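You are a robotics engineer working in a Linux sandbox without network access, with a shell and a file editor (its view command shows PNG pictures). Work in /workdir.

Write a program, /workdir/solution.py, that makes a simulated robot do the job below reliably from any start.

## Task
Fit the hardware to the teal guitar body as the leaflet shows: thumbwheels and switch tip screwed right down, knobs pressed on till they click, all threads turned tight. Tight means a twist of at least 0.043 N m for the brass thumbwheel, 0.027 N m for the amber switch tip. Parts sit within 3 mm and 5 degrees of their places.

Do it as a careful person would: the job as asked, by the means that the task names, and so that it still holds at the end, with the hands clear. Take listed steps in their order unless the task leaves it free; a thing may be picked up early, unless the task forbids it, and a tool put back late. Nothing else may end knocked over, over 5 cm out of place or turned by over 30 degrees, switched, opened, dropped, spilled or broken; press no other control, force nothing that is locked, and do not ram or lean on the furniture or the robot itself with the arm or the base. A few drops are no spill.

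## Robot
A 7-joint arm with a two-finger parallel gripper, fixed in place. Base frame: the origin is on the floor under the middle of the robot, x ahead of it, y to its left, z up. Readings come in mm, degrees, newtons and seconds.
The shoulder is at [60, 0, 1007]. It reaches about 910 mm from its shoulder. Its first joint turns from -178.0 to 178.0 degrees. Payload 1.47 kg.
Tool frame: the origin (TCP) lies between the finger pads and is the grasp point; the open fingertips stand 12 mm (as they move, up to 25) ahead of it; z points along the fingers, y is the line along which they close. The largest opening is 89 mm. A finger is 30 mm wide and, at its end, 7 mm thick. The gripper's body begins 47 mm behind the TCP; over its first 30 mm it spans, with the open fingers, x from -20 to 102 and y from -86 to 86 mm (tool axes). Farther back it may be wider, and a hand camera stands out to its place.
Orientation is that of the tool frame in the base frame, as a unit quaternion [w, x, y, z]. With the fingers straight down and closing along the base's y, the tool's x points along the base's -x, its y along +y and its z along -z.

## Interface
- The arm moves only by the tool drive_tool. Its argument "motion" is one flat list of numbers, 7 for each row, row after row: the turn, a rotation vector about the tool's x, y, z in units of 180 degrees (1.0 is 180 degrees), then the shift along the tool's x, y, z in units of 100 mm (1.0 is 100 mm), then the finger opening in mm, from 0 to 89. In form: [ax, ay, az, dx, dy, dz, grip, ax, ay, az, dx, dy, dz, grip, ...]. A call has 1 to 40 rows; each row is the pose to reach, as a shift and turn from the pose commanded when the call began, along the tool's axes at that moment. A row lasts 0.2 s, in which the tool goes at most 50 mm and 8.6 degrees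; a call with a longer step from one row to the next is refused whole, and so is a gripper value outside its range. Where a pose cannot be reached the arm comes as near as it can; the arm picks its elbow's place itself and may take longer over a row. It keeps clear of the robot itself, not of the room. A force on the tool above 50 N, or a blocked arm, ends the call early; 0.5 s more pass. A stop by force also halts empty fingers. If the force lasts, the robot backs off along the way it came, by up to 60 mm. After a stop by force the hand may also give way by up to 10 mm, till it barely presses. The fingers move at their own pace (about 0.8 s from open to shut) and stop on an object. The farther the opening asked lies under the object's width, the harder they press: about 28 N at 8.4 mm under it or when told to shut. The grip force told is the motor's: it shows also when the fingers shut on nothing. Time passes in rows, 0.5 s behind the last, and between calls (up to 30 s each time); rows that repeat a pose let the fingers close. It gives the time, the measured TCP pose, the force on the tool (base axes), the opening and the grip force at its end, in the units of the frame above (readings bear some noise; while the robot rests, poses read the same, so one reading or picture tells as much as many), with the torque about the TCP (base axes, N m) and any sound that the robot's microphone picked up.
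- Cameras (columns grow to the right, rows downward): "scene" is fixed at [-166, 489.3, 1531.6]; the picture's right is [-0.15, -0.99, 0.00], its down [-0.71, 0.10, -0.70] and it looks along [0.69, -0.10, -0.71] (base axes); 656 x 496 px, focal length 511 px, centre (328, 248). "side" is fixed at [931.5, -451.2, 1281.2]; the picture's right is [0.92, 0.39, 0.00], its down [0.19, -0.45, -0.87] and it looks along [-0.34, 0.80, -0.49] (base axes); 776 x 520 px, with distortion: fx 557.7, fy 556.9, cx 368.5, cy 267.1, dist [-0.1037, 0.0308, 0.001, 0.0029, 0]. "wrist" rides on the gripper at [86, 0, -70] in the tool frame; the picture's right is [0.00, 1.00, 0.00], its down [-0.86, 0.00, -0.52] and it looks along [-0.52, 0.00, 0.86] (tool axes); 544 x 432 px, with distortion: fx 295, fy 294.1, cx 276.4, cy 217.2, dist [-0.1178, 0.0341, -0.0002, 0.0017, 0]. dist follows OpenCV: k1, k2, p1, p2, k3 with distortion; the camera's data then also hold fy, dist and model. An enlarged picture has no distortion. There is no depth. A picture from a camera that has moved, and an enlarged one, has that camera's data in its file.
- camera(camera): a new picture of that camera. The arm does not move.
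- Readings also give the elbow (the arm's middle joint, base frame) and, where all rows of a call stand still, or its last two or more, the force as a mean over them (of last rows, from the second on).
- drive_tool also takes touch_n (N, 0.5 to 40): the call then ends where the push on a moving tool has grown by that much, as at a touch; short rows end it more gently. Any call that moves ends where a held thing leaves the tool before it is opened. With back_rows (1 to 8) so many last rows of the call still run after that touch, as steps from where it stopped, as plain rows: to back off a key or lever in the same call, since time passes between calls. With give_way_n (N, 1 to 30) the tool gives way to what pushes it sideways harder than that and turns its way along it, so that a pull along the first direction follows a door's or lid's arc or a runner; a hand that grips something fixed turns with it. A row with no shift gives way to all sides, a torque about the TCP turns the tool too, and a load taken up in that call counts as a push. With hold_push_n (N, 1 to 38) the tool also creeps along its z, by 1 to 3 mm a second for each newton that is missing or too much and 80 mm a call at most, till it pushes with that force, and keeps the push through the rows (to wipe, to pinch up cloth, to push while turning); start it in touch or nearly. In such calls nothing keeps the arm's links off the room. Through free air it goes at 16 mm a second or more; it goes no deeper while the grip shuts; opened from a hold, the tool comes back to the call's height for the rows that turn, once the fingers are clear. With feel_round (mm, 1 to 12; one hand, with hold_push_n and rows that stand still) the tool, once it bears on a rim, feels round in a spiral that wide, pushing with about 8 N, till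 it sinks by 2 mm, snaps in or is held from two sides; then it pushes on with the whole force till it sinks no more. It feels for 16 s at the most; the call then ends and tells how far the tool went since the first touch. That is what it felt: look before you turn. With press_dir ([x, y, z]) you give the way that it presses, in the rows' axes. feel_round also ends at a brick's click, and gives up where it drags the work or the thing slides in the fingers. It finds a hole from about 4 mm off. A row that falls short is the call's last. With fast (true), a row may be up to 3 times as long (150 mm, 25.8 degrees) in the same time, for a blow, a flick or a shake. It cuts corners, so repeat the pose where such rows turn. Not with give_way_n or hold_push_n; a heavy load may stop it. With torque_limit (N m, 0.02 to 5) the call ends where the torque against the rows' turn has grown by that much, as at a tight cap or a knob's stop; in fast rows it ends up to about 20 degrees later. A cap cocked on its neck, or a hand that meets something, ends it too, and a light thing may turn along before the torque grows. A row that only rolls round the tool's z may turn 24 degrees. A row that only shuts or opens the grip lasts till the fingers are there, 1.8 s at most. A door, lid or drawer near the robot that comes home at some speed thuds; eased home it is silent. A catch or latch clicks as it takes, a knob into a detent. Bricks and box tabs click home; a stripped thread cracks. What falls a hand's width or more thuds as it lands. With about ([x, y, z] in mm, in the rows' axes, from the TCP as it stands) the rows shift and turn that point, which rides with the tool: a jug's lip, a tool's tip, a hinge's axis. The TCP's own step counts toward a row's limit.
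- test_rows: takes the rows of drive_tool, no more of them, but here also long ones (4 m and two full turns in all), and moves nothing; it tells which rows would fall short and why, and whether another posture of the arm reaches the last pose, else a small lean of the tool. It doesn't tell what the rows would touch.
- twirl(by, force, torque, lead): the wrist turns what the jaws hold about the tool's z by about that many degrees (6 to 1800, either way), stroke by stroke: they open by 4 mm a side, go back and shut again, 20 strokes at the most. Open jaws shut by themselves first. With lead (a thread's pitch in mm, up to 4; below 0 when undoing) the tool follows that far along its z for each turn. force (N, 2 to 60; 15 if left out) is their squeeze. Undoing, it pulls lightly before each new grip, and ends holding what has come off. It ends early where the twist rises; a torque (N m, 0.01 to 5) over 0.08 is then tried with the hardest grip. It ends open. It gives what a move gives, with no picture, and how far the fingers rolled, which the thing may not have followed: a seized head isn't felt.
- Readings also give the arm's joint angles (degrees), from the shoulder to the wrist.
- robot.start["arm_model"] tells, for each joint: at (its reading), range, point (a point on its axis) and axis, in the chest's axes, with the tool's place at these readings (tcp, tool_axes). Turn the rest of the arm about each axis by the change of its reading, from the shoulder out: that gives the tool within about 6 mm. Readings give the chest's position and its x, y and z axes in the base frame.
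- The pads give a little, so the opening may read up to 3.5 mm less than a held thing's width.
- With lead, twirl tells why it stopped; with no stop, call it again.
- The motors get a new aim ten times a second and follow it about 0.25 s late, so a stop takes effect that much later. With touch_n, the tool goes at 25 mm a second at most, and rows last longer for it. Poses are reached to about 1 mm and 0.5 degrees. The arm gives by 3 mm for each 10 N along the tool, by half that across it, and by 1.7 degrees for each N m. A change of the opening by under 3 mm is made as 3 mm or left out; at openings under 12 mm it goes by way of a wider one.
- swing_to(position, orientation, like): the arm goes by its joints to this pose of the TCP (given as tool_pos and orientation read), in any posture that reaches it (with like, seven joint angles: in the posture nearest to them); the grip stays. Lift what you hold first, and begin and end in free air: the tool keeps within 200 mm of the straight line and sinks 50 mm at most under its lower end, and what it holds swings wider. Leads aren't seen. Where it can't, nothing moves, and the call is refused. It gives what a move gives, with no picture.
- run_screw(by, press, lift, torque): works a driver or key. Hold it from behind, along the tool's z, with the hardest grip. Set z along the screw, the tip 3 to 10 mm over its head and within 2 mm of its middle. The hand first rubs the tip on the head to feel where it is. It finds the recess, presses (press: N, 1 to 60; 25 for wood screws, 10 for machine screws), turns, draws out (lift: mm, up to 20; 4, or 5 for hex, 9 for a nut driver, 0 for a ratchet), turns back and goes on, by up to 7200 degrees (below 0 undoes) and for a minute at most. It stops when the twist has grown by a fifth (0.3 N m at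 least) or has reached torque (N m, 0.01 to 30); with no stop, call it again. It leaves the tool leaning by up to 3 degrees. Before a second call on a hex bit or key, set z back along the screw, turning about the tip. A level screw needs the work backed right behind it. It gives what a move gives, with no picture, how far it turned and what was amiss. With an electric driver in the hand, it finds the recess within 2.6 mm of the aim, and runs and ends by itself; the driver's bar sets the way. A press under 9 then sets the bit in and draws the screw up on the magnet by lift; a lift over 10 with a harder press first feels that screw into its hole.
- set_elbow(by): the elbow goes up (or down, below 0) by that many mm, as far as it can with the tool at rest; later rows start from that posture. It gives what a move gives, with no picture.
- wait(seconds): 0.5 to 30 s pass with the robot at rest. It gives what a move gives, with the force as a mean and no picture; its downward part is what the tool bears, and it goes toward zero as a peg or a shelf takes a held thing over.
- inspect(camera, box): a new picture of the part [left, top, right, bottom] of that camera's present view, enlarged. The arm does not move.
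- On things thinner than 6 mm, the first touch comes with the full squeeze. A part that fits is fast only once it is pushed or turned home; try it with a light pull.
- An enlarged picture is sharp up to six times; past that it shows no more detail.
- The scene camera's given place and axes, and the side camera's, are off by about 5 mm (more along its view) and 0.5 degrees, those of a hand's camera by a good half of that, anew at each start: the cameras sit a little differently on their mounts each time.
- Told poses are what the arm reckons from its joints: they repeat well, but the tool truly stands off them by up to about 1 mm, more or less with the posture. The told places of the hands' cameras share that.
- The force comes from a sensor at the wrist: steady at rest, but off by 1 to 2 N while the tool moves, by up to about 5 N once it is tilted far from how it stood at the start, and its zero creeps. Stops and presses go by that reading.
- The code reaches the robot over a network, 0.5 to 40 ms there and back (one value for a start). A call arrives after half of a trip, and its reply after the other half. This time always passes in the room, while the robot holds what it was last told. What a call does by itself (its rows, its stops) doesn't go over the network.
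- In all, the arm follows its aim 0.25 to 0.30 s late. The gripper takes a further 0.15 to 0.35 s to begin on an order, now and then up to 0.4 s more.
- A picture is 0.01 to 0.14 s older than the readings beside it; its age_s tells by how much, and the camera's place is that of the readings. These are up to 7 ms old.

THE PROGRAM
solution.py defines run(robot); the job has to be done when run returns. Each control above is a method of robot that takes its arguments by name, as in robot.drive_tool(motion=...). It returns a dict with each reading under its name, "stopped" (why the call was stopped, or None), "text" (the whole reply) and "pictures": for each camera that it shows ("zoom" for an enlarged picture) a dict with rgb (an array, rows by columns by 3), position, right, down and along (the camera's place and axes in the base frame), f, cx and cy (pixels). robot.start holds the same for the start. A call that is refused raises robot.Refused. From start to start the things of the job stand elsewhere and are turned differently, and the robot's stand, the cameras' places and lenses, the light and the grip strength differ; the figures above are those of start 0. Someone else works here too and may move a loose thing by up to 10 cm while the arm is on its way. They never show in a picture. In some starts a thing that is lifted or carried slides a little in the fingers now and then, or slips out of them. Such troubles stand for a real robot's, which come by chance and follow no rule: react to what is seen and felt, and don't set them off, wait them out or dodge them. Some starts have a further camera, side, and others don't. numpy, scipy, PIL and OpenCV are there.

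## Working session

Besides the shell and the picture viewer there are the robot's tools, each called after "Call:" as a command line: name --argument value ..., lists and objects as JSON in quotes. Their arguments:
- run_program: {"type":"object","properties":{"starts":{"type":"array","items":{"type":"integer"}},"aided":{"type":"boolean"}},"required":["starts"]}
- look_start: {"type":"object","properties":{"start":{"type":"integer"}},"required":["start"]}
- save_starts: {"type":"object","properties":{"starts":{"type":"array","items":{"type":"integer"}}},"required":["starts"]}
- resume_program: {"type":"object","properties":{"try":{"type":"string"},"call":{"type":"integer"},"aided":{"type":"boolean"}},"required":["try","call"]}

Start 0 reads:
time: 0.0
tool_pos: [450.4, 104.7, 1013.2]
orientation: [0.0, 0.001, 1.0, 0.001]
force: [0.1, 0.0, -0.1]
ft_torque: [0.0, 0.01, 0.0]
gripper_width: 88.8
finger_force: 0.1
joint angles: [57.4, -18.1, -37.6, 123.7, -11.5, 71.2, -154.9]
elbow: [58.9, -60.9, 1298.0]
chest position: [-0.1, 0.0, 1007.0]
chest axes: [[1.0, 0.0002, 0.0], [-0.0002, 1.0, 0.0], [0.0, 0.0, 1.0]]
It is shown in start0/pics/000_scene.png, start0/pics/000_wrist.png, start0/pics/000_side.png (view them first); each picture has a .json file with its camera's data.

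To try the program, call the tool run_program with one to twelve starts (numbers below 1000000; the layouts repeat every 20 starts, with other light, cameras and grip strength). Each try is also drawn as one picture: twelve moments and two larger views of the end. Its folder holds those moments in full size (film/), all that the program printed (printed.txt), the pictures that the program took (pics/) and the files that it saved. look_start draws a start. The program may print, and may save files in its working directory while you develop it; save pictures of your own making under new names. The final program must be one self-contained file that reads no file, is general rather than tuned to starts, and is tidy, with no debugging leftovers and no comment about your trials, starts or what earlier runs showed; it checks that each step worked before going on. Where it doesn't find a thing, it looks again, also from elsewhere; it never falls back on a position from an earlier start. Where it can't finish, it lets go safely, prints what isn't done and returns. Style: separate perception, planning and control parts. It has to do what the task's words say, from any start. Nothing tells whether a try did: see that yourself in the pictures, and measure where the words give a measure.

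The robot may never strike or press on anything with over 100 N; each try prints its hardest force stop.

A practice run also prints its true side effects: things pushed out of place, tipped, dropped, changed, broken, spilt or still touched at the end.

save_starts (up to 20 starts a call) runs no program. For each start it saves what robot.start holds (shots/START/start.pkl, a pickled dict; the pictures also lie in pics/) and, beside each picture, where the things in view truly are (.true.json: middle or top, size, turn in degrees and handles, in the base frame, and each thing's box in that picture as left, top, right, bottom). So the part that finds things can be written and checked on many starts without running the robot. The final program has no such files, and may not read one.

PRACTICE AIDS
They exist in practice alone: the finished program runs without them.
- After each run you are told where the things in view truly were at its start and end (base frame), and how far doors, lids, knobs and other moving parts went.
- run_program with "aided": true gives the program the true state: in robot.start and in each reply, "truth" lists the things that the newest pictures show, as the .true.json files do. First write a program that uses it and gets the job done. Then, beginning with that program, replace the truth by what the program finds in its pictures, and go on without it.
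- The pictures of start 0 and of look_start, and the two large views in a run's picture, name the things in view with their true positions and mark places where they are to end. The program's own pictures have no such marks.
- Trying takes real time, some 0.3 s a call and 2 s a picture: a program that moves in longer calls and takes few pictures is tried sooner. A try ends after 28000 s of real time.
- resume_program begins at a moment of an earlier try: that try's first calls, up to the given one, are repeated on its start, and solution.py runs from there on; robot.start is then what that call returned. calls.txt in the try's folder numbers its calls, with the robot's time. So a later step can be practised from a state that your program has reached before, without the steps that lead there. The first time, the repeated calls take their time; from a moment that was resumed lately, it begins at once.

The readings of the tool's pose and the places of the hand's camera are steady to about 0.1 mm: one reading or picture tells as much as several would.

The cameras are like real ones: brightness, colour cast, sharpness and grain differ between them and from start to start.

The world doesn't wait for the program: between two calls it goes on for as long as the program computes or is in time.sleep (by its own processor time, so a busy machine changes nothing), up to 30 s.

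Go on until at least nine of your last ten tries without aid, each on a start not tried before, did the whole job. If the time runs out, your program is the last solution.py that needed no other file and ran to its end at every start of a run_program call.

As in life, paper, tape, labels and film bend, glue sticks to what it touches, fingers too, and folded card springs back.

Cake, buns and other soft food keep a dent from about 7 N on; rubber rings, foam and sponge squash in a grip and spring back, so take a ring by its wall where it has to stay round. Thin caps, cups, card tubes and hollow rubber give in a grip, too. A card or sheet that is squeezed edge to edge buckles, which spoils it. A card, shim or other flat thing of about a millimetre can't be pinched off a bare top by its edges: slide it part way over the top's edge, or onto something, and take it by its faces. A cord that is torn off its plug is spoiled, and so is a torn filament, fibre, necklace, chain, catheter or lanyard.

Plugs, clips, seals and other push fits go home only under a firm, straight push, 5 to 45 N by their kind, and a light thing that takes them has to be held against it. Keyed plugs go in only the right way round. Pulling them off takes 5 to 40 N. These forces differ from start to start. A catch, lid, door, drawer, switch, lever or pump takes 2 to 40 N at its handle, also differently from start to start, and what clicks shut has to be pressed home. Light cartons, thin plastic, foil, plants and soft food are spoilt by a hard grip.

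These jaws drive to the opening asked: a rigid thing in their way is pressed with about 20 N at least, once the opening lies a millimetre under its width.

```bash
cd /workdir; ls -laR . | head -50; cat start0/pics/*.json; nproc; free -g; python3 -c "import cv2, numpy, scipy; print(cv2.__version__, numpy.__version__, scipy.__version__)"
```

```text
.:
total 16
drwxr-xr-x  4 agent agent 4096 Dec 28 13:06 .
drwxr-xr-x 22 root  root  4096 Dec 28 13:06 ..
drwxr-xr-x  2 agent agent 4096 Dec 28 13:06 pics
drwxr-xr-x  3 agent agent 4096 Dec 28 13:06 start0

./pics:
total 8
drwxr-xr-x 2 agent agent 4096 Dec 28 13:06 .
drwxr-xr-x 4 agent agent 4096 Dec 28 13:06 ..

./start0:
total 12
drwxr-xr-x 3 agent agent 4096 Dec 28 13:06 .
drwxr-xr-x 4 agent agent 4096 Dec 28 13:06 ..
drwxr-xr-x 2 agent agent 4096 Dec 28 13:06 pics

./start0/pics:
total 1456
drwxr-xr-x 2 agent agent   4096 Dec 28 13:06 .
drwxr-xr-x 3 agent agent   4096 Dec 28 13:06 ..
-rw-r--r-- 1 agent agent    197 Jan  1  1970 000_scene.json
-rw-r--r-- 1 agent agent 550801 Jan  1  1970 000_scene.png
-rw-r--r-- 1 agent agent    273 Jan  1  1970 000_side.json
-rw-r--r-- 1 agent agent 549043 Jan  1  1970 000_side.png
-rw-r--r-- 1 agent agent    271 Jan  1  1970 000_wrist.json
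-rw-r--r-- 1 agent agent 364487 Jan  1  1970 000_wrist.png
{"position": [-166.0, 489.3, 1531.6], "right": [-0.146, -0.9893, 0.0], "down": [-0.7062, 0.1042, -0.7003], "along": [0.6927, -0.1022, -0.7139], "f": 511.1, "cx": 328.0, "cy": 248.0, "age_s": 0.081}{"position": [931.5, -451.2, 1281.2], "right": [0.9191, 0.3941, 0.0], "down": [0.1945, -0.4536, -0.8697], "along": [-0.3428, 0.7993, -0.4936], "f": 557.7, "cx": 368.5, "cy": 267.1, "fy": 556.9, "dist": [-0.1037, 0.0308, 0.001, 0.0029, 0], "model": "radial", "age_s": 0.095}{"position": [363.8, 105.0, 1083.5], "right": [0.0011, 1.0, 0.0025], "down": [0.8563, -0.0022, 0.5164], "along": [0.5164, 0.0016, -0.8563], "f": 295.0, "cx": 276.4, "cy": 217.2, "fy": 294.1, "dist": [-0.1178, 0.0341, -0.0002, 0.0017, 0], "model": "radial", "age_s": 0.09}2
               total        used        free      shared  buff/cache   available
Mem:               3           0           3           0           0           3
Swap:              0           0           0
4.12.0 2.3.5 1.16.1
```

View /workdir/start0/pics/000_scene.png

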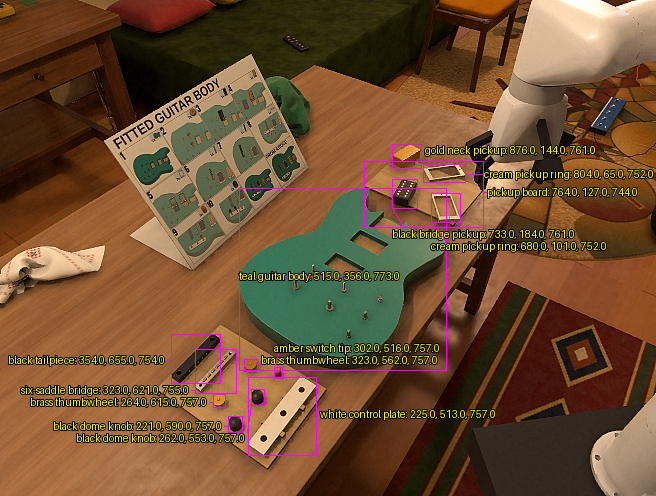

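View /workdir/start0/pics/000_wrist.png

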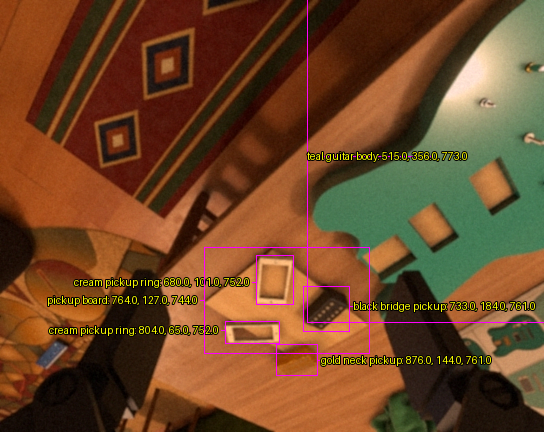

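View /workdir/start0/pics/000_side.png

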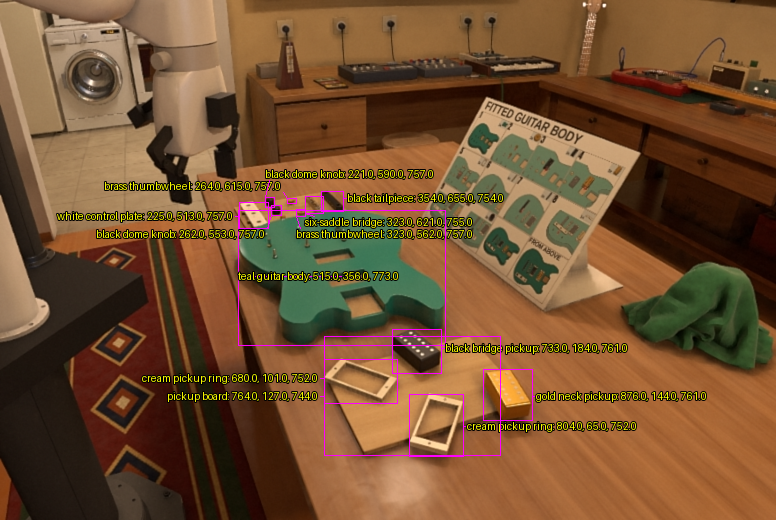

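Call:
save_starts --starts '[0,1,2,3,4,5,6,7,8,9,10,11,12,13,14,15,16,17,18,19]'

```text
shots/0: start.pkl, pics/000_scene.true.json, pics/000_wrist.true.json, pics/000_side.true.json
shots/1: start.pkl, pics/000_scene.true.json, pics/000_wrist.true.json, pics/000_side.true.json
shots/2: start.pkl, pics/000_scene.true.json, pics/000_wrist.true.json, pics/000_side.true.json
shots/3: start.pkl, pics/000_scene.true.json, pics/000_wrist.true.json, pics/000_side.true.json
shots/4: start.pkl, pics/000_scene.true.json, pics/000_wrist.true.json, pics/000_side.true.json
shots/5: start.pkl, pics/000_scene.true.json, pics/000_wrist.true.json, pics/000_side.true.json
shots/6: start.pkl, pics/000_scene.true.json, pics/000_wrist.true.json, pics/000_side.true.json
shots/7: start.pkl, pics/000_scene.true.json, pics/000_wrist.true.json, pics/000_side.true.json
shots/8: start.pkl, pics/000_scene.true.json, pics/000_wrist.true.json, pics/000_side.true.json
shots/9: start.pkl, pics/000_scene.true.json, pics/000_wrist.true.json, pics/000_side.true.json
shots/10: start.pkl, pics/000_scene.true.json, pics/000_wrist.true.json, pics/000_side.true.json
shots/11: start.pkl, pics/000_scene.true.json, pics/000_wrist.true.json, pics/000_side.true.json
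shots/12: start.pkl, pics/000_scene.true.json, pics/000_wrist.true.json, pics/000_side.true.json
shots/13: start.pkl, pics/000_scene.true.json, pics/000_wrist.true.json, pics/000_side.true.json
shots/14: start.pkl, pics/000_scene.true.json, pics/000_wrist.true.json, pics/000_side.true.json
shots/15: start.pkl, pics/000_scene.true.json, pics/000_wrist.true.json, pics/000_side.true.json
shots/16: start.pkl, pics/000_scene.true.json, pics/000_wrist.true.json, pics/000_side.true.json
shots/17: start.pkl, pics/000_scene.true.json, pics/000_wrist.true.json, pics/000_side.true.json
shots/18: start.pkl, pics/000_scene.true.json, pics/000_wrist.true.json, pics/000_side.true.json
shots/19: start.pkl, pics/000_scene.true.json, pics/000_wrist.true.json, pics/000_side.true.json
```

```bash
cd /workdir; cat > solution.py <<'EOF'
import numpy as np, pickle
from PIL import Image
def run(robot):
    print({k:v for k,v in robot.start.items() if k!='pictures'})
    for i,(cam,box) in enumerate([('scene',[95,45,315,275]),('scene',[100,100,220,220]),('scene',[180,50,300,170]),('scene',[140,160,260,280]),('scene',[200,110,320,230]),('side',[430,90,650,310]),('scene',[230,180,450,380]),('scene',[165,320,335,480]),('scene',[360,130,490,240])]):
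        r=robot.inspect(camera=cam,box=box)
        p=r['pictures']['zoom']
        print(r['text'], p['rgb'].shape, {k:v for k,v in p.items() if k!='rgb'})
EOF
```

```text
(no output)
```

Call:
run_program --starts '[0]' --aided true

```text
start 0: the program ran to its end; ended at 0 s after 9 calls; force stops 0; side effects: none; picture: runs/002_start0/film.png
truly, at the start (base frame, mm): teal guitar body middle [515.0, 356.0, 773.0], turned -46.0 degrees; black bridge pickup middle [733.0, 184.0, 761.0], turned 58.0 degrees; cream pickup ring middle [680.0, 101.0, 752.0], turned 85.0 degrees; gold neck pickup middle [876.0, 144.0, 761.0], turned -145.0 degrees; cream pickup ring middle [804.0, 65.0, 752.0], turned -177.0 degrees; six-saddle bridge middle [323.0, 621.0, 755.0], turned 48.0 degrees; black tailpiece middle [354.0, 655.0, 754.0], turned 48.0 degrees; white control plate middle [225.0, 513.0, 757.0], turned -42.0 degrees; brass thumbwheel middle [264.0, 615.0, 757.0], turned -42.0 degrees; black dome knob middle [221.0, 590.0, 757.0], turned -42.0 degrees; brass thumbwheel middle [323.0, 562.0, 757.0], turned -42.0 degrees; black dome knob middle [262.0, 553.0, 757.0], turned -42.0 degrees; amber switch tip middle [302.0, 516.0, 757.0], turned -42.0 degrees; pickup board middle [764.0, 127.0, 744.0], turned -45.0 degrees
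truly, at the end (base frame, mm): teal guitar body middle [515.0, 356.0, 773.0], turned -46.0 degrees; black bridge pickup middle [733.0, 184.0, 761.0], turned 58.0 degrees; cream pickup ring middle [680.0, 101.0, 752.0], turned 85.0 degrees; gold neck pickup middle [876.0, 144.0, 761.0], turned -145.0 degrees; cream pickup ring middle [804.0, 65.0, 752.0], turned -177.0 degrees; six-saddle bridge middle [323.0, 621.0, 755.0], turned 48.0 degrees; black tailpiece middle [354.0, 655.0, 754.0], turned 48.0 degrees; white control plate middle [225.0, 513.0, 757.0], turned -42.0 degrees; brass thumbwheel middle [264.0, 615.0, 757.0], turned -42.0 degrees; black dome knob middle [221.0, 590.0, 757.0], turned -42.0 degrees; brass thumbwheel middle [323.0, 562.0, 757.0], turned -42.0 degrees; black dome knob middle [262.0, 553.0, 757.0], turned -42.0 degrees; amber switch tip middle [302.0, 516.0, 757.0], turned -42.0 degrees; pickup board middle [764.0, 127.0, 744.0], turned -45.0 degrees
n': array([-0.7062,  0.1042, -0.7003]), 'along': array([ 0.6927, -0.1022, -0.7139]), 'f': 1102.2, 'cx': 593.3, 'cy': 437.8, 'age_s': 0.098}
4.13 times; it has an f, cx and cy of its own (496, 656, 3) {'position': array([-166. ,  489.3, 1531.6]), 'right': array([-0.146 , -0.9893,  0.    ]), 'down': array([-0.7062,  0.1042, -0.7003]), 'along': array([ 0.6927, -0.1022, -0.7139]), 'f': 2112.6, 'cx': 1022.4, 'cy': 611.7, 'age_s': 0.094}
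4.13 times; it has an f, cx and cy of its own (496, 656, 3) {'position': array([-166. ,  489.3, 1531.6]), 'right': array([-0.146 , -0.9893,  0.    ]), 'down': array([-0.7062,  0.1042, -0.7003]), 'along': array([ 0.6927, -0.1022, -0.7139]), 'f': 2112.6, 'cx': 691.7, 'cy': 818.4, 'age_s': 0.081}
4.13 times; it has an f, cx and cy of its own (496, 656, 3) {'position': array([-166. ,  489.3, 1531.6]), 'right': array([-0.146 , -0.9893,  0.    ]), 'down': array([-0.7062,  0.1042, -0.7003]), 'along': array([ 0.6927, -0.1022, -0.7139]), 'f': 2112.6, 'cx': 857.1, 'cy': 363.7, 'age_s': 0.078}
4.13 times; it has an f, cx and cy of its own (496, 656, 3) {'position': array([-166. ,  489.3, 1531.6]), 'right': array([-0.146 , -0.9893,  0.    ]), 'down': array([-0.7062,  0.1042, -0.7003]), 'along': array([ 0.6927, -0.1022, -0.7139]), 'f': 2112.6, 'cx': 609.1, 'cy': 570.4, 'age_s': 0.098}
2.28 times; it has an f, cx and cy of its own (519, 776, 3) {'position': array([ 931.5, -451.2, 1281.2]), 'right': array([0.9191, 0.3941, 0.    ]), 'down': array([ 0.1945, -0.4536, -0.8697]), 'along': array([-0.3428,  0.7993, -0.4936]), 'f': 1274.2, 'cx': -14.0, 'cy': 419.3, 'age_s': 0.074}
2.48 times; it has an f, cx and cy of its own (496, 656, 3) {'position': array([-166. ,  489.3, 1531.6]), 'right': array([-0.146 , -0.9893,  0.    ]), 'down': array([-0.7062,  0.1042, -0.7003]), 'along': array([ 0.6927, -0.1022, -0.7139]), 'f': 1267.5, 'cx': 298.2, 'cy': 168.6, 'age_s': 0.091}
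3.10 times; it has an f, cx and cy of its own (496, 656, 3) {'position': array([-166. ,  489.3, 1531.6]), 'right': array([-0.146 , -0.9893,  0.    ]), 'down': array([-0.7062,  0.1042, -0.7003]), 'along': array([ 0.6927, -0.1022, -0.7139]), 'f': 1584.4, 'cx': 569.8, 'cy': -223.2, 'age_s': 0.087}
4.51 times; it has an f, cx and cy of its own (496, 656, 3) {'position': array([-166. ,  489.3, 1531.6]), 'right': array([-0.146 , -0.9893,  0.    ]), 'down': array([-0.7062,  0.1042, -0.7003]), 'along': array([ 0.6927, -0.1022, -0.7139]), 'f': 2304.6, 'cx': -109.4, 'cy': 532.1, 'age_s': 0.084}
```

```bash
cd /workdir; ls -R runs | head -60; cat runs/002_start0/printed.txt | head -c 6000; echo; cat shots/0/pics/000_scene.true.json
```

```text
runs:
002_start0

runs/002_start0:
calls.txt
film
film.png
pics
printed.txt
solution.py

runs/002_start0/film:
00_0s.png
01_0s.png
02_0s.png
03_0s.png
04_0s.png
05_0s.png
06_0s.png
07_0s.png
08_0s.png
09_0s.png
10_0s.png
11_0s.png

runs/002_start0/pics:
000_scene.json
000_scene.png
000_side.json
000_side.png
000_wrist.json
000_wrist.png
001_zoom.json
001_zoom.png
002_zoom.json
002_zoom.png
003_zoom.json
003_zoom.png
004_zoom.json
004_zoom.png
005_zoom.json
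005_zoom.png
006_zoom.json
006_zoom.png
007_zoom.json
007_zoom.png
008_zoom.json
008_zoom.png
009_zoom.json
009_zoom.png
{'stopped': None, 'text': 'time: 0.0\ntool_pos: [450.4, 104.7, 1013.2]\norientation: [0.0, 0.001, 1.0, 0.001]\nforce: [0.1, 0.0, -0.1]\nft_torque: [0.0, 0.01, 0.0]\ngripper_width: 88.8\nfinger_force: 0.1\njoint angles: [57.4, -18.1, -37.6, 123.7, -11.5, 71.2, -154.9]\nelbow: [58.9, -60.9, 1298.0]\nchest position: [-0.1, 0.0, 1007.0]\nchest axes: [[1.0, 0.0002, 0.0], [-0.0002, 1.0, 0.0], [0.0, 0.0, 1.0]]', 'time': 0.0, 'tool_pos': [450.4, 104.7, 1013.2], 'orientation': [0.0, 0.001, 1.0, 0.001], 'force': [0.1, 0.0, -0.1], 'ft_torque': [0.0, 0.01, 0.0], 'gripper_width': 88.8, 'finger_force': 0.1, 'joint angles': [57.4, -18.1, -37.6, 123.7, -11.5, 71.2, -154.9], 'elbow': [58.9, -60.9, 1298.0], 'chest position': [-0.1, 0.0, 1007.0], 'chest axes': [[1.0, 0.0002, 0.0], [-0.0002, 1.0, 0.0], [0.0, 0.0, 1.0]], 'truth': [{'name': 'teal guitar body', 'centre': [515.0, 356.0, 773.0], 'size': [428.0, 325.0, 66.0], 'yaw': -46.0, 'tilt': 0, 'foot_top_z': [740.0, 806.0]}, {'name': 'black bridge pickup', 'centre': [733.0, 184.0, 761.0], 'size': [38.0, 70.0, 26.0], 'yaw': 58.0, 'tilt': 0, 'foot_top_z': [748.0, 774.0]}, {'name': 'cream pickup ring', 'centre': [680.0, 101.0, 752.0], 'size': [47.0, 92.0, 8.0], 'yaw': 85.0, 'tilt': 0, 'foot_top_z': [748.0, 756.0]}, {'name': 'gold neck pickup', 'centre': [876.0, 144.0, 761.0], 'size': [38.0, 70.0, 26.0], 'yaw': -145.0, 'tilt': 0, 'foot_top_z': [748.0, 774.0]}, {'name': 'cream pickup ring', 'centre': [804.0, 65.0, 752.0], 'size': [47.0, 92.0, 8.0], 'yaw': -177.0, 'tilt': 0, 'foot_top_z': [748.0, 756.0]}, {'name': 'six-saddle bridge', 'centre': [323.0, 621.0, 755.0], 'size': [14.0, 88.0, 15.0], 'yaw': 48.0, 'tilt': 0, 'foot_top_z':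 [748.0, 762.0]}, {'name': 'black tailpiece', 'centre': [354.0, 655.0, 754.0], 'size': [18.0, 102.0, 13.0], 'yaw': 48.0, 'tilt': 0, 'foot_top_z': [748.0, 761.0]}, {'name': 'white control plate', 'centre': [225.0, 513.0, 757.0], 'size': [140.0, 32.0, 3.0], 'yaw': -42.0, 'tilt': 0, 'foot_top_z': [756.0, 759.0]}, {'name': 'brass thumbwheel', 'centre': [264.0, 615.0, 757.0], 'size': [20.0, 20.0, 5.0], 'yaw': -42.0, 'tilt': 0, 'foot_top_z': [755.0, 760.0]}, {'name': 'black dome knob', 'centre': [221.0, 590.0, 757.0], 'size': [20.0, 20.0, 19.0], 'yaw': -42.0, 'tilt': 0, 'foot_top_z': [748.0, 767.0]}, {'name': 'brass thumbwheel', 'centre': [323.0, 562.0, 757.0], 'size': [20.0, 20.0, 5.0], 'yaw': -42.0, 'tilt': 0, 'foot_top_z': [755.0, 760.0]}, {'name': 'black dome knob', 'centre': [262.0, 553.0, 757.0], 'size': [20.0, 20.0, 19.0], 'yaw': -42.0, 'tilt': 0, 'foot_top_z': [748.0, 767.0]}, {'name': 'amber switch tip', 'centre': [302.0, 516.0, 757.0], 'size': [12.0, 12.0, 19.0], 'yaw': -42.0, 'tilt': 0, 'foot_top_z': [748.0, 767.0]}, {'name': 'pickup board', 'centre': [764.0, 127.0, 744.0], 'size': [160.0, 240.0, 8.0], 'yaw': -45.0, 'tilt': 0, 'foot_top_z': [740.0, 748.0]}], 'arm_model': {'at': [57.38, -18.11, -37.59, 123.69, -11.47, 71.22, -154.93], 'range': [[-175.0, 175.0], [-116.0, 118.0], [-175.0, 175.0], [-3.0, 181.0], [-175.0, 175.0], [-95.0, 178.0], [-175.0, 175.0]], 'point': [[60.0, 0.0, 0.0], [60.0, 0.0, 0.0], [10.9, -76.7, 278.5], [59.2, -60.7, 291.4], [381.9, 72.4, 252.9], [381.9, 72.4, 252.9], [450.7, 104.5, 155.9]], 'axis': [[0.0, 0.0, 1.0], [-0.8423, 0.5391, 0.0], [-0.1676, -0.2619, 0.9504], [-0.3549, 0.9155, 0.1897], [0.8583, 0.3995, -0.3222], [-0.4215, 0.9068, 0.0015], [-0.0008, 0.0012, -1.0]], 'slides': [False, False, False, False, False, False, False], 'tcp': [450.6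, 104.7, 6.1], 'tool_axes': [[-1.0, 0.0024, 0.0008], [0.0024, 1.0, 0.0012], [-0.0008, 0.0012, -1.0]]}}
2.16 times; it has an f, cx and cy of its own (496, 656, 3) {'position': array([-166. ,  489.3, 1531.6]), 'right': array([-0.146 , -0.9893,  0.    ]), 'down': array([-0.7062,  0.1042, -0.7003]), 'along': array([ 0.6927, -0.1022, -0.7139]), 'f': 1102.2, 'cx': 593.3, 'cy': 437.8, 'age_s': 0.098}
4.13 times; it has an f, cx and cy of its own (496, 656, 3) {'position': array([-166. ,  489.3, 1531.6]), 'right': array([-0.146 , -0.9893,  0.    ]), 'down': array([-0.7062,  0.1042, -0.7003]), 'along': array([ 0.6927, -0.1022, -0.7139]), 'f': 2112.6, 'cx': 1022.4, 'cy': 611.7, 'age_s': 0.094}
4.13 times; it has an f, cx and cy of its own (496, 656, 3) {'position': array([-166. ,  489.3, 1531.6]), 'right': array([-0.146 , -0.9893,  0.    ]), 'down': array([-0.7062,  0.1042, -0.7003]), 'along': array([ 0.6927, -0.1022, -0.7139]), 'f': 2112.6, 'cx': 691.7, 'cy': 818.4, 'age_s': 0.081}
4.13 times; it has an f, cx and cy of its own (496, 656, 3) {'position': array([-166. ,  489.3, 1531.6]), 'right': array([-0.146 , -0.9893,  0.    ]), 'down': array([-0.7062,  0.1042, -0.7003]), 'along': array([ 0.6927, -0.1022, -0.7139]), 'f': 2112.6, 'cx': 857.1, 'cy': 363.7, 'age_s': 0.078}
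4.13 times; it has an f, cx and cy of its own (496, 656, 3) {'position': array([-166. ,  489.3, 1531.6]), 'right': array([-0.146 , -0.9893,  0.    ]), 'down': array([-0.7062,  0.1042, -0.7003]), 'along': array([ 0.6927, -0.1022, -0.7139]), 'f': 2112.6, 'cx': 609.1, 'cy': 570.4, 'age_s': 0.098}
2.28 times; it has an f, cx and cy of its own (519, 776, 3) {'position': array([ 931.5, -451.2, 1281.2]), 'right': array([0.9191, 0.3941, 0.    ]), 'down': array([ 0.1945, -0.4536, -0.8697]), 'along': array([-0.3428,  0.7993, -0.4936]), 'f': 1274.2, 'cx': -14.0, 'cy': 419.3, 'age_s': 0.074}
2.48 times; it has an f, cx and cy of its own (496, 656, 3) {'position': array([-166. ,  489.3, 1531.6]), 'right': array([-0.146 , -0.9893,  0.    ]), 'down': array([-0.7062,  0.1042, -0.7003]), 'along': array([ 0.6927, -0.1022, -0.7139]), 'f': 1267.5, 'cx': 298.2, 'cy': 168.6, 'age_s': 0.091}
3.10 times; it has an f, cx and cy of its own (496, 656, 3) {'position': array([-166. ,  489.3, 1531.6]), 'right': array([-0.146 , -0.9893,  0.    ]), 'down': array([-0.7062,  0.1042, -0.7003]), 'along': array([ 0.6927, -0.1022, -0.7139]), 'f': 1584.4, 'cx': 569.8, 'cy': -223.2, 'age_s': 0.087}
4.51 times; it has an f, cx and cy of its own (496,
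{"time_s": 0.0, "things": [{"name": "teal guitar body", "centre": [515.0, 356.0, 773.0], "size": [428.0, 325.0, 66.0], "yaw": -46.0, "tilt": 0, "foot_top_z": [740.0, 806.0], "box": [239, 188, 446, 370]}, {"name": "black bridge pickup", "centre": [733.0, 184.0, 761.0], "size": [38.0, 70.0, 26.0], "yaw": 58.0, "tilt": 0, "foot_top_z": [748.0, 774.0], "box": [392, 179, 417, 208]}, {"name": "cream pickup ring", "centre": [680.0, 101.0, 752.0], "size": [47.0, 92.0, 8.0], "yaw": 85.0, "tilt": 0, "foot_top_z": [748.0, 756.0], "box": [431, 193, 460, 222]}, {"name": "gold neck pickup", "centre": [876.0, 144.0, 761.0], "size": [38.0, 70.0, 26.0], "yaw": -145.0, "tilt": 0, "foot_top_z": [748.0, 774.0], "box": [392, 144, 421, 168]}, {"name": "cream pickup ring", "centre": [804.0, 65.0, 752.0], "size": [47.0, 92.0, 8.0], "yaw": -177.0, "tilt": 0, "foot_top_z": [748.0, 756.0], "box": [423, 164, 465, 182]}, {"name": "six-saddle bridge", "centre": [323.0, 621.0, 755.0], "size": [14.0, 88.0, 15.0], "yaw": 48.0, "tilt": 0, "foot_top_z": [748.0, 762.0], "box": [195, 349, 236, 393]}, {"name": "black tailpiece", "centre": [354.0, 655.0, 754.0], "size": [18.0, 102.0, 13.0], "yaw": 48.0, "tilt": 0, "foot_top_z": [748.0, 761.0], "box": [171, 334, 220, 383]}, {"name": "white control plate", "centre": [225.0, 513.0, 757.0], "size": [140.0, 32.0, 3.0], "yaw": -42.0, "tilt": 0, "foot_top_z": [756.0, 759.0], "box": [248, 377, 316, 455]}, {"name": "brass thumbwheel", "centre": [264.0, 615.0, 757.0], "size": [20.0, 20.0, 5.0], "yaw": -42.0, "tilt": 0, "foot_top_z": [755.0, 760.0], "box": [213, 394, 225, 407]}, {"name": "black dome knob", "centre": [221.0, 590.0, 757.0], "size": [20.0, 20.0, 19.0], "yaw": -42.0, "tilt": 0, "foot_top_z": [748.0, 767.0], "box": [228, 416, 242, 432]}, {"name": "brass thumbwheel",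 "centre": [323.0, 562.0, 757.0], "size": [20.0, 20.0, 5.0], "yaw": -42.0, "tilt": 0, "foot_top_z": [755.0, 760.0], "box": [244, 359, 257, 371]}, {"name": "black dome knob", "centre": [262.0, 553.0, 757.0], "size": [20.0, 20.0, 19.0], "yaw": -42.0, "tilt": 0, "foot_top_z": [748.0, 767.0], "box": [251, 389, 264, 405]}, {"name": "amber switch tip", "centre": [302.0, 516.0, 757.0], "size": [12.0, 12.0, 19.0], "yaw": -42.0, "tilt": 0, "foot_top_z": [748.0, 767.0], "box": [274, 367, 282, 378]}, {"name": "pickup board", "centre": [764.0, 127.0, 744.0], "size": [160.0, 240.0, 8.0], "yaw": -45.0, "tilt": 0, "foot_top_z": [740.0, 748.0], "box": [364, 161, 483, 227]}]}
```

View /workdir/runs/002_start0/pics/001_zoom.png

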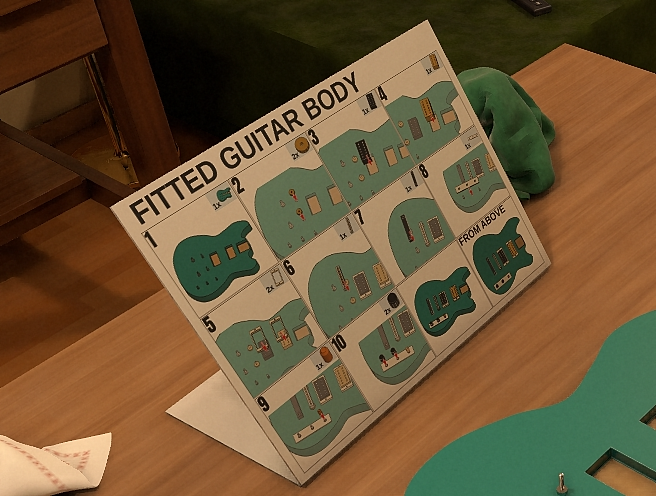

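View /workdir/runs/002_start0/pics/007_zoom.png

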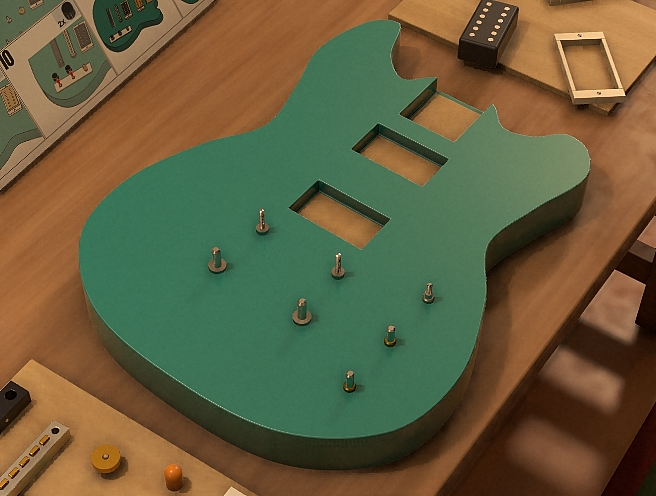

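View /workdir/runs/002_start0/pics/008_zoom.png

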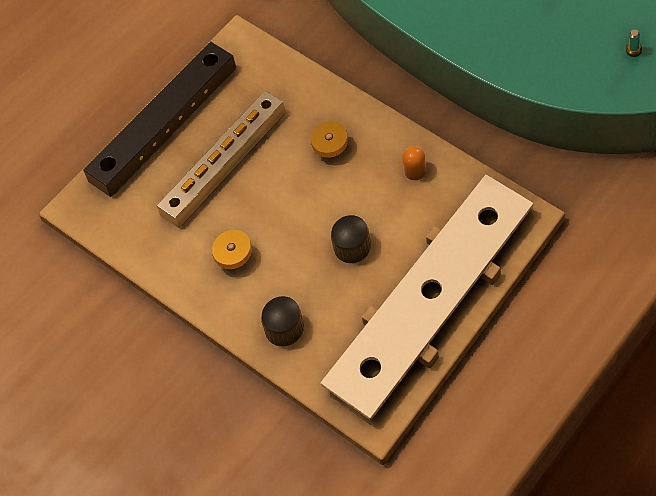

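View /workdir/runs/002_start0/pics/009_zoom.png

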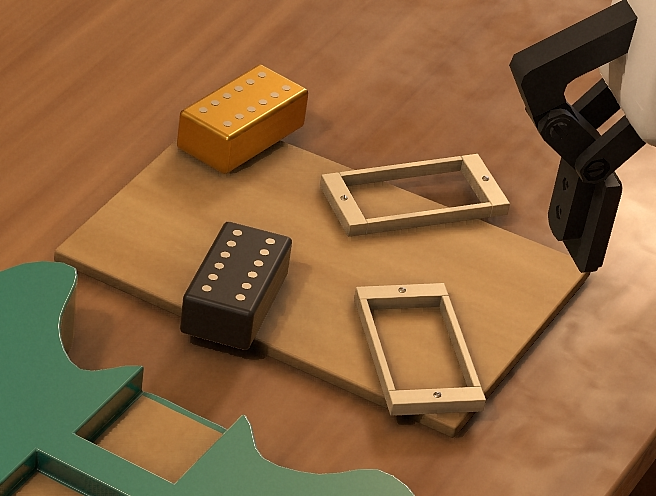

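View /workdir/runs/002_start0/film.png

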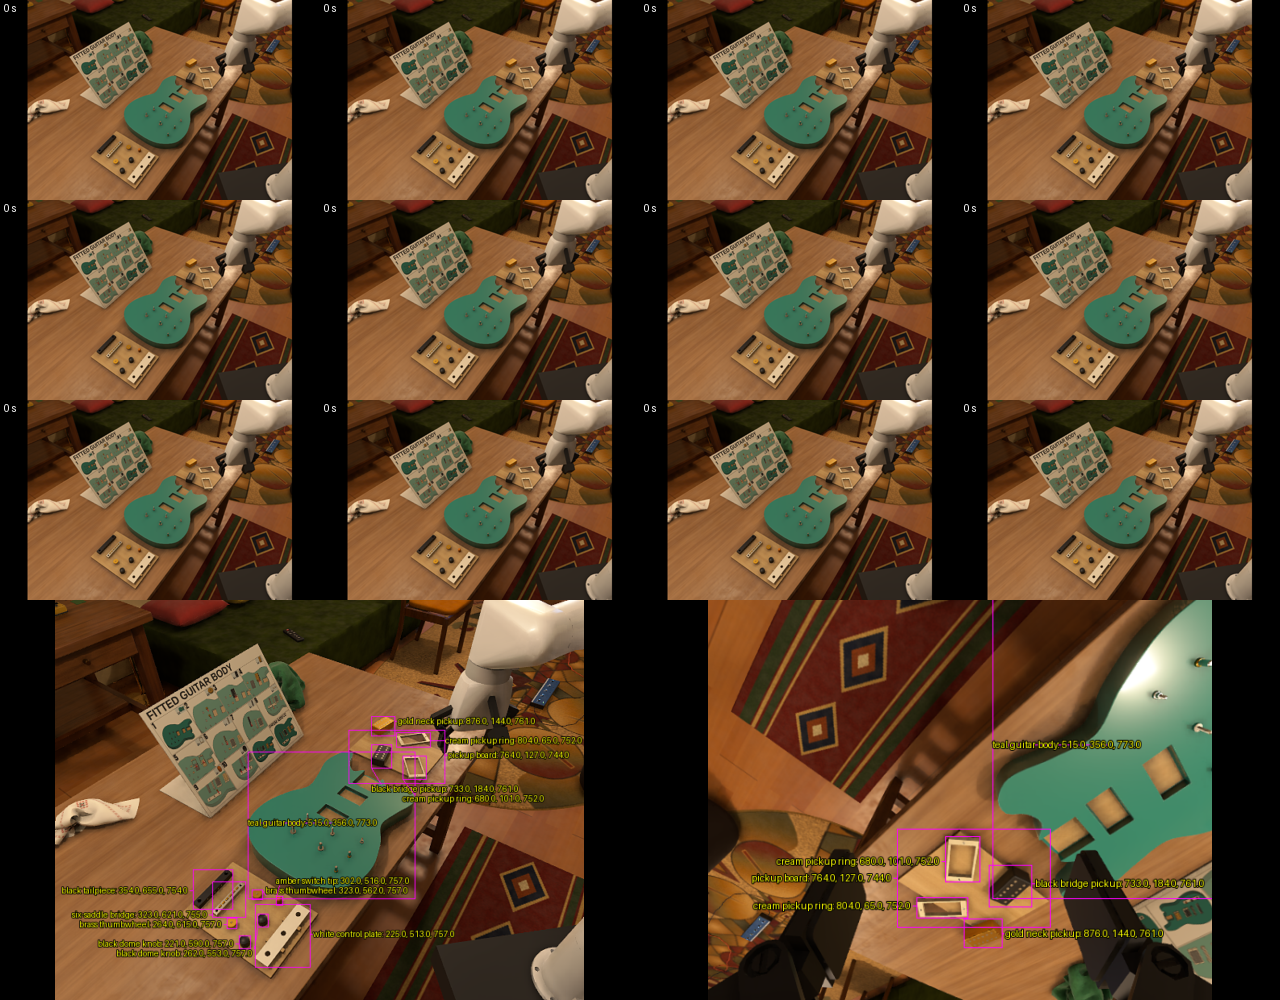

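```bash
cd /workdir; mkdir -p dev view; cat > dev/mont.py <<'EOF'
import pickle, numpy as np, cv2
ims=[]
for s in range(20):
    d=pickle.load(open(f'shots/{s}/start.pkl','rb'))
    im=d['pictures']['scene']['rgb']
    print(s, list(d['pictures']), im.shape, d['pictures']['wrist']['rgb'].shape, d['tool_pos'], d['orientation'], d['chest position'], d['joint angles'])
    im=cv2.resize(im,(656,496))
    cv2.putText(im,str(s),(10,30),0,1,(255,255,0),2)
    ims.append(im)
for k in range(0,20,6):
    g=ims[k:k+6]
    while len(g)<6: g.append(np.zeros_like(ims[0]))
    cv2.imwrite(f'view/m{k//6}.png',np.vstack([np.hstack(g[:3]),np.hstack(g[3:])])[:,:,::-1])
EOF
python3 dev/mont.py
python3 - <<'EOF'
import cv2, numpy as np
ims=[cv2.imread(f'/workdir/runs/002_start0/pics/00{i}_zoom.png') for i in (2,3,4,5)]
cv2.imwrite('/workdir/view/leaf.png',np.vstack([np.hstack(ims[:2]),np.hstack(ims[2:])]))
EOF
```

```text
0 ['scene', 'wrist', 'side'] (496, 656, 3) (432, 544, 3) [450.4, 104.7, 1013.2] [0.0, 0.001, 1.0, 0.001] [-0.1, 0.0, 1007.0] [57.4, -18.1, -37.6, 123.7, -11.5, 71.2, -154.9]
1 ['scene', 'wrist', 'side'] (496, 656, 3) (432, 544, 3) [388.2, 5.7, 1102.2] [0.002, 0.0, 1.0, 0.0] [-0.0, -0.1, 1007.3] [74.3, -49.9, -43.3, 119.1, -32.3, 99.9, -143.2]
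2 ['scene', 'wrist', 'side'] (496, 656, 3) (432, 544, 3) [-90.7, 427.2, 1097.3] [0.0, 0.0, 1.0, 0.0] [0.1, -0.1, 1007.0] [107.1, -4.7, 2.1, 100.8, 0.2, 83.9, -70.7]
3 ['scene', 'wrist', 'side'] (496, 656, 3) (432, 544, 3) [455.4, 82.9, 1010.0] [0.0, 0.0, 1.0, 0.0] [0.0, -0.1, 1006.9] [93.5, -42.4, -62.8, 121.9, -37.3, 82.7, -136.1]
4 ['scene', 'wrist', 'side'] (496, 656, 3) (432, 544, 3) [471.6, -166.4, 1078.3] [0.0, 0.001, 1.0, 0.0] [-0.0, 0.0, 1006.9] [-58.1, -8.2, 33.2, 106.1, 4.6, 80.8, 154.2]
5 ['scene', 'wrist', 'side'] (496, 656, 3) (432, 544, 3) [479.9, 56.5, 1062.9] [-0.001, 0.0, 1.0, 0.0] [-0.3, 0.0, 1006.9] [90.0, -33.9, -63.1, 110.9, -29.8, 86.6, -146.6]
6 ['scene', 'wrist', 'side'] (496, 656, 3) (432, 544, 3) [465.3, 81.4, 1040.6] [-0.001, -0.001, 1.0, 0.0] [-0.1, 0.1, 1007.0] [90.7, -35.6, -61.6, 116.4, -31.0, 83.6, -141.9]
7 ['scene', 'wrist', 'side'] (496, 656, 3) (432, 544, 3) [13.1, 358.4, 1020.5] [0.0, 0.0, 1.0, 0.0] [-0.0, 0.1, 1006.9] [96.1, -22.7, 1.1, 130.4, 0.5, 72.3, -83.0]
8 ['scene', 'wrist', 'side'] (496, 656, 3) (432, 544, 3) [306.8, 294.7, 1018.8] [0.0, 0.0, 1.0, 0.0] [-0.1, -0.2, 1007.0] [49.1, -18.1, 0.8, 126.8, 0.3, 71.3, -130.2]
9 ['scene', 'wrist', 'side'] (496, 656, 3) (432, 544, 3) [405.3, 29.5, 1070.2] [0.0, 0.0, 1.0, 0.0] [-0.0, 0.1, 1007.0] [79.2, -48.9, -48.1, 122.0, -34.2, 94.6, -140.0]
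10 ['scene', 'wrist', 'side'] (496, 656, 3) (432, 544, 3) [30.9, 435.6, 1071.1] [0.0, 0.0, 1.0, 0.0] [-0.0, -0.1, 1007.1] [93.3, -8.3, 0.5, 108.9, 0.0, 79.4, -86.2]
11 ['scene', 'wrist', 'side'] (496, 656, 3) (432, 544, 3) [406.5, 222.3, 1059.2] [0.0, -0.001, 1.0, 0.0] [-0.0, -0.2, 1007.1] [52.8, -13.9, -17.7, 115.5, -4.3, 77.8, -143.6]
12 ['scene', 'wrist', 'side'] (496, 656, 3) (432, 544, 3) [391.2, 196.3, 1049.9] [0.0, 0.001, 1.0, 0.0] [-0.0, -0.2, 1007.1] [56.9, -20.0, -22.2, 121.7, -7.6, 77.0, -142.3]
13 ['scene', 'wrist', 'side'] (496, 656, 3) (432, 544, 3) [419.5, 76.6, 1047.6] [0.001, 0.001, 1.0, 0.0] [0.1, 0.0, 1007.1] [85.2, -44.0, -52.0, 122.9, -33.2, 88.2, -136.2]
14 ['scene', 'wrist', 'side'] (496, 656, 3) (432, 544, 3) [73.4, 370.8, 1001.3] [0.001, -0.002, 1.0, 0.001] [0.1, -0.1, 1007.1] [86.8, -20.3, 1.0, 131.6, 0.3, 68.7, -92.6]
15 ['scene', 'wrist', 'side'] (496, 656, 3) (432, 544, 3) [176.3, 459.3, 1046.3] [0.0, 0.0, 1.0, 0.001] [-0.0, 0.0, 1007.2] [75.1, -1.2, 0.6, 105.3, 0.1, 75.8, -104.3]
16 ['scene', 'wrist', 'side'] (496, 656, 3) (432, 544, 3) [457.8, 9.2, 1044.2] [0.0, 0.001, 1.0, 0.0] [0.0, -0.1, 1006.8] [82.5, -42.8, -59.0, 118.0, -35.7, 87.9, -146.7]
17 ['scene', 'wrist', 'side'] (496, 656, 3) (432, 544, 3) [54.1, 510.9, 1082.6] [0.0, 0.0, 1.0, 0.0] [0.1, -0.1, 1006.8] [90.4, 6.6, 0.3, 90.0, -0.1, 83.4, -89.3]
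18 ['scene', 'wrist', 'side'] (496, 656, 3) (432, 544, 3) [124.5, 380.5, 1025.6] [0.002, 0.001, 1.0, -0.002] [0.0, 0.1, 1007.1] [80.3, -17.8, 0.2, 125.3, -0.1, 72.6, -99.5]
19 ['scene', 'wrist', 'side'] (496, 656, 3) (432, 544, 3) [-22.1, 527.1, 1037.9] [0.001, 0.0, 1.0, 0.001] [-0.0, -0.1, 1007.1] [98.7, 10.7, 0.2, 92.1, -0.1, 77.1, -81.1]
```

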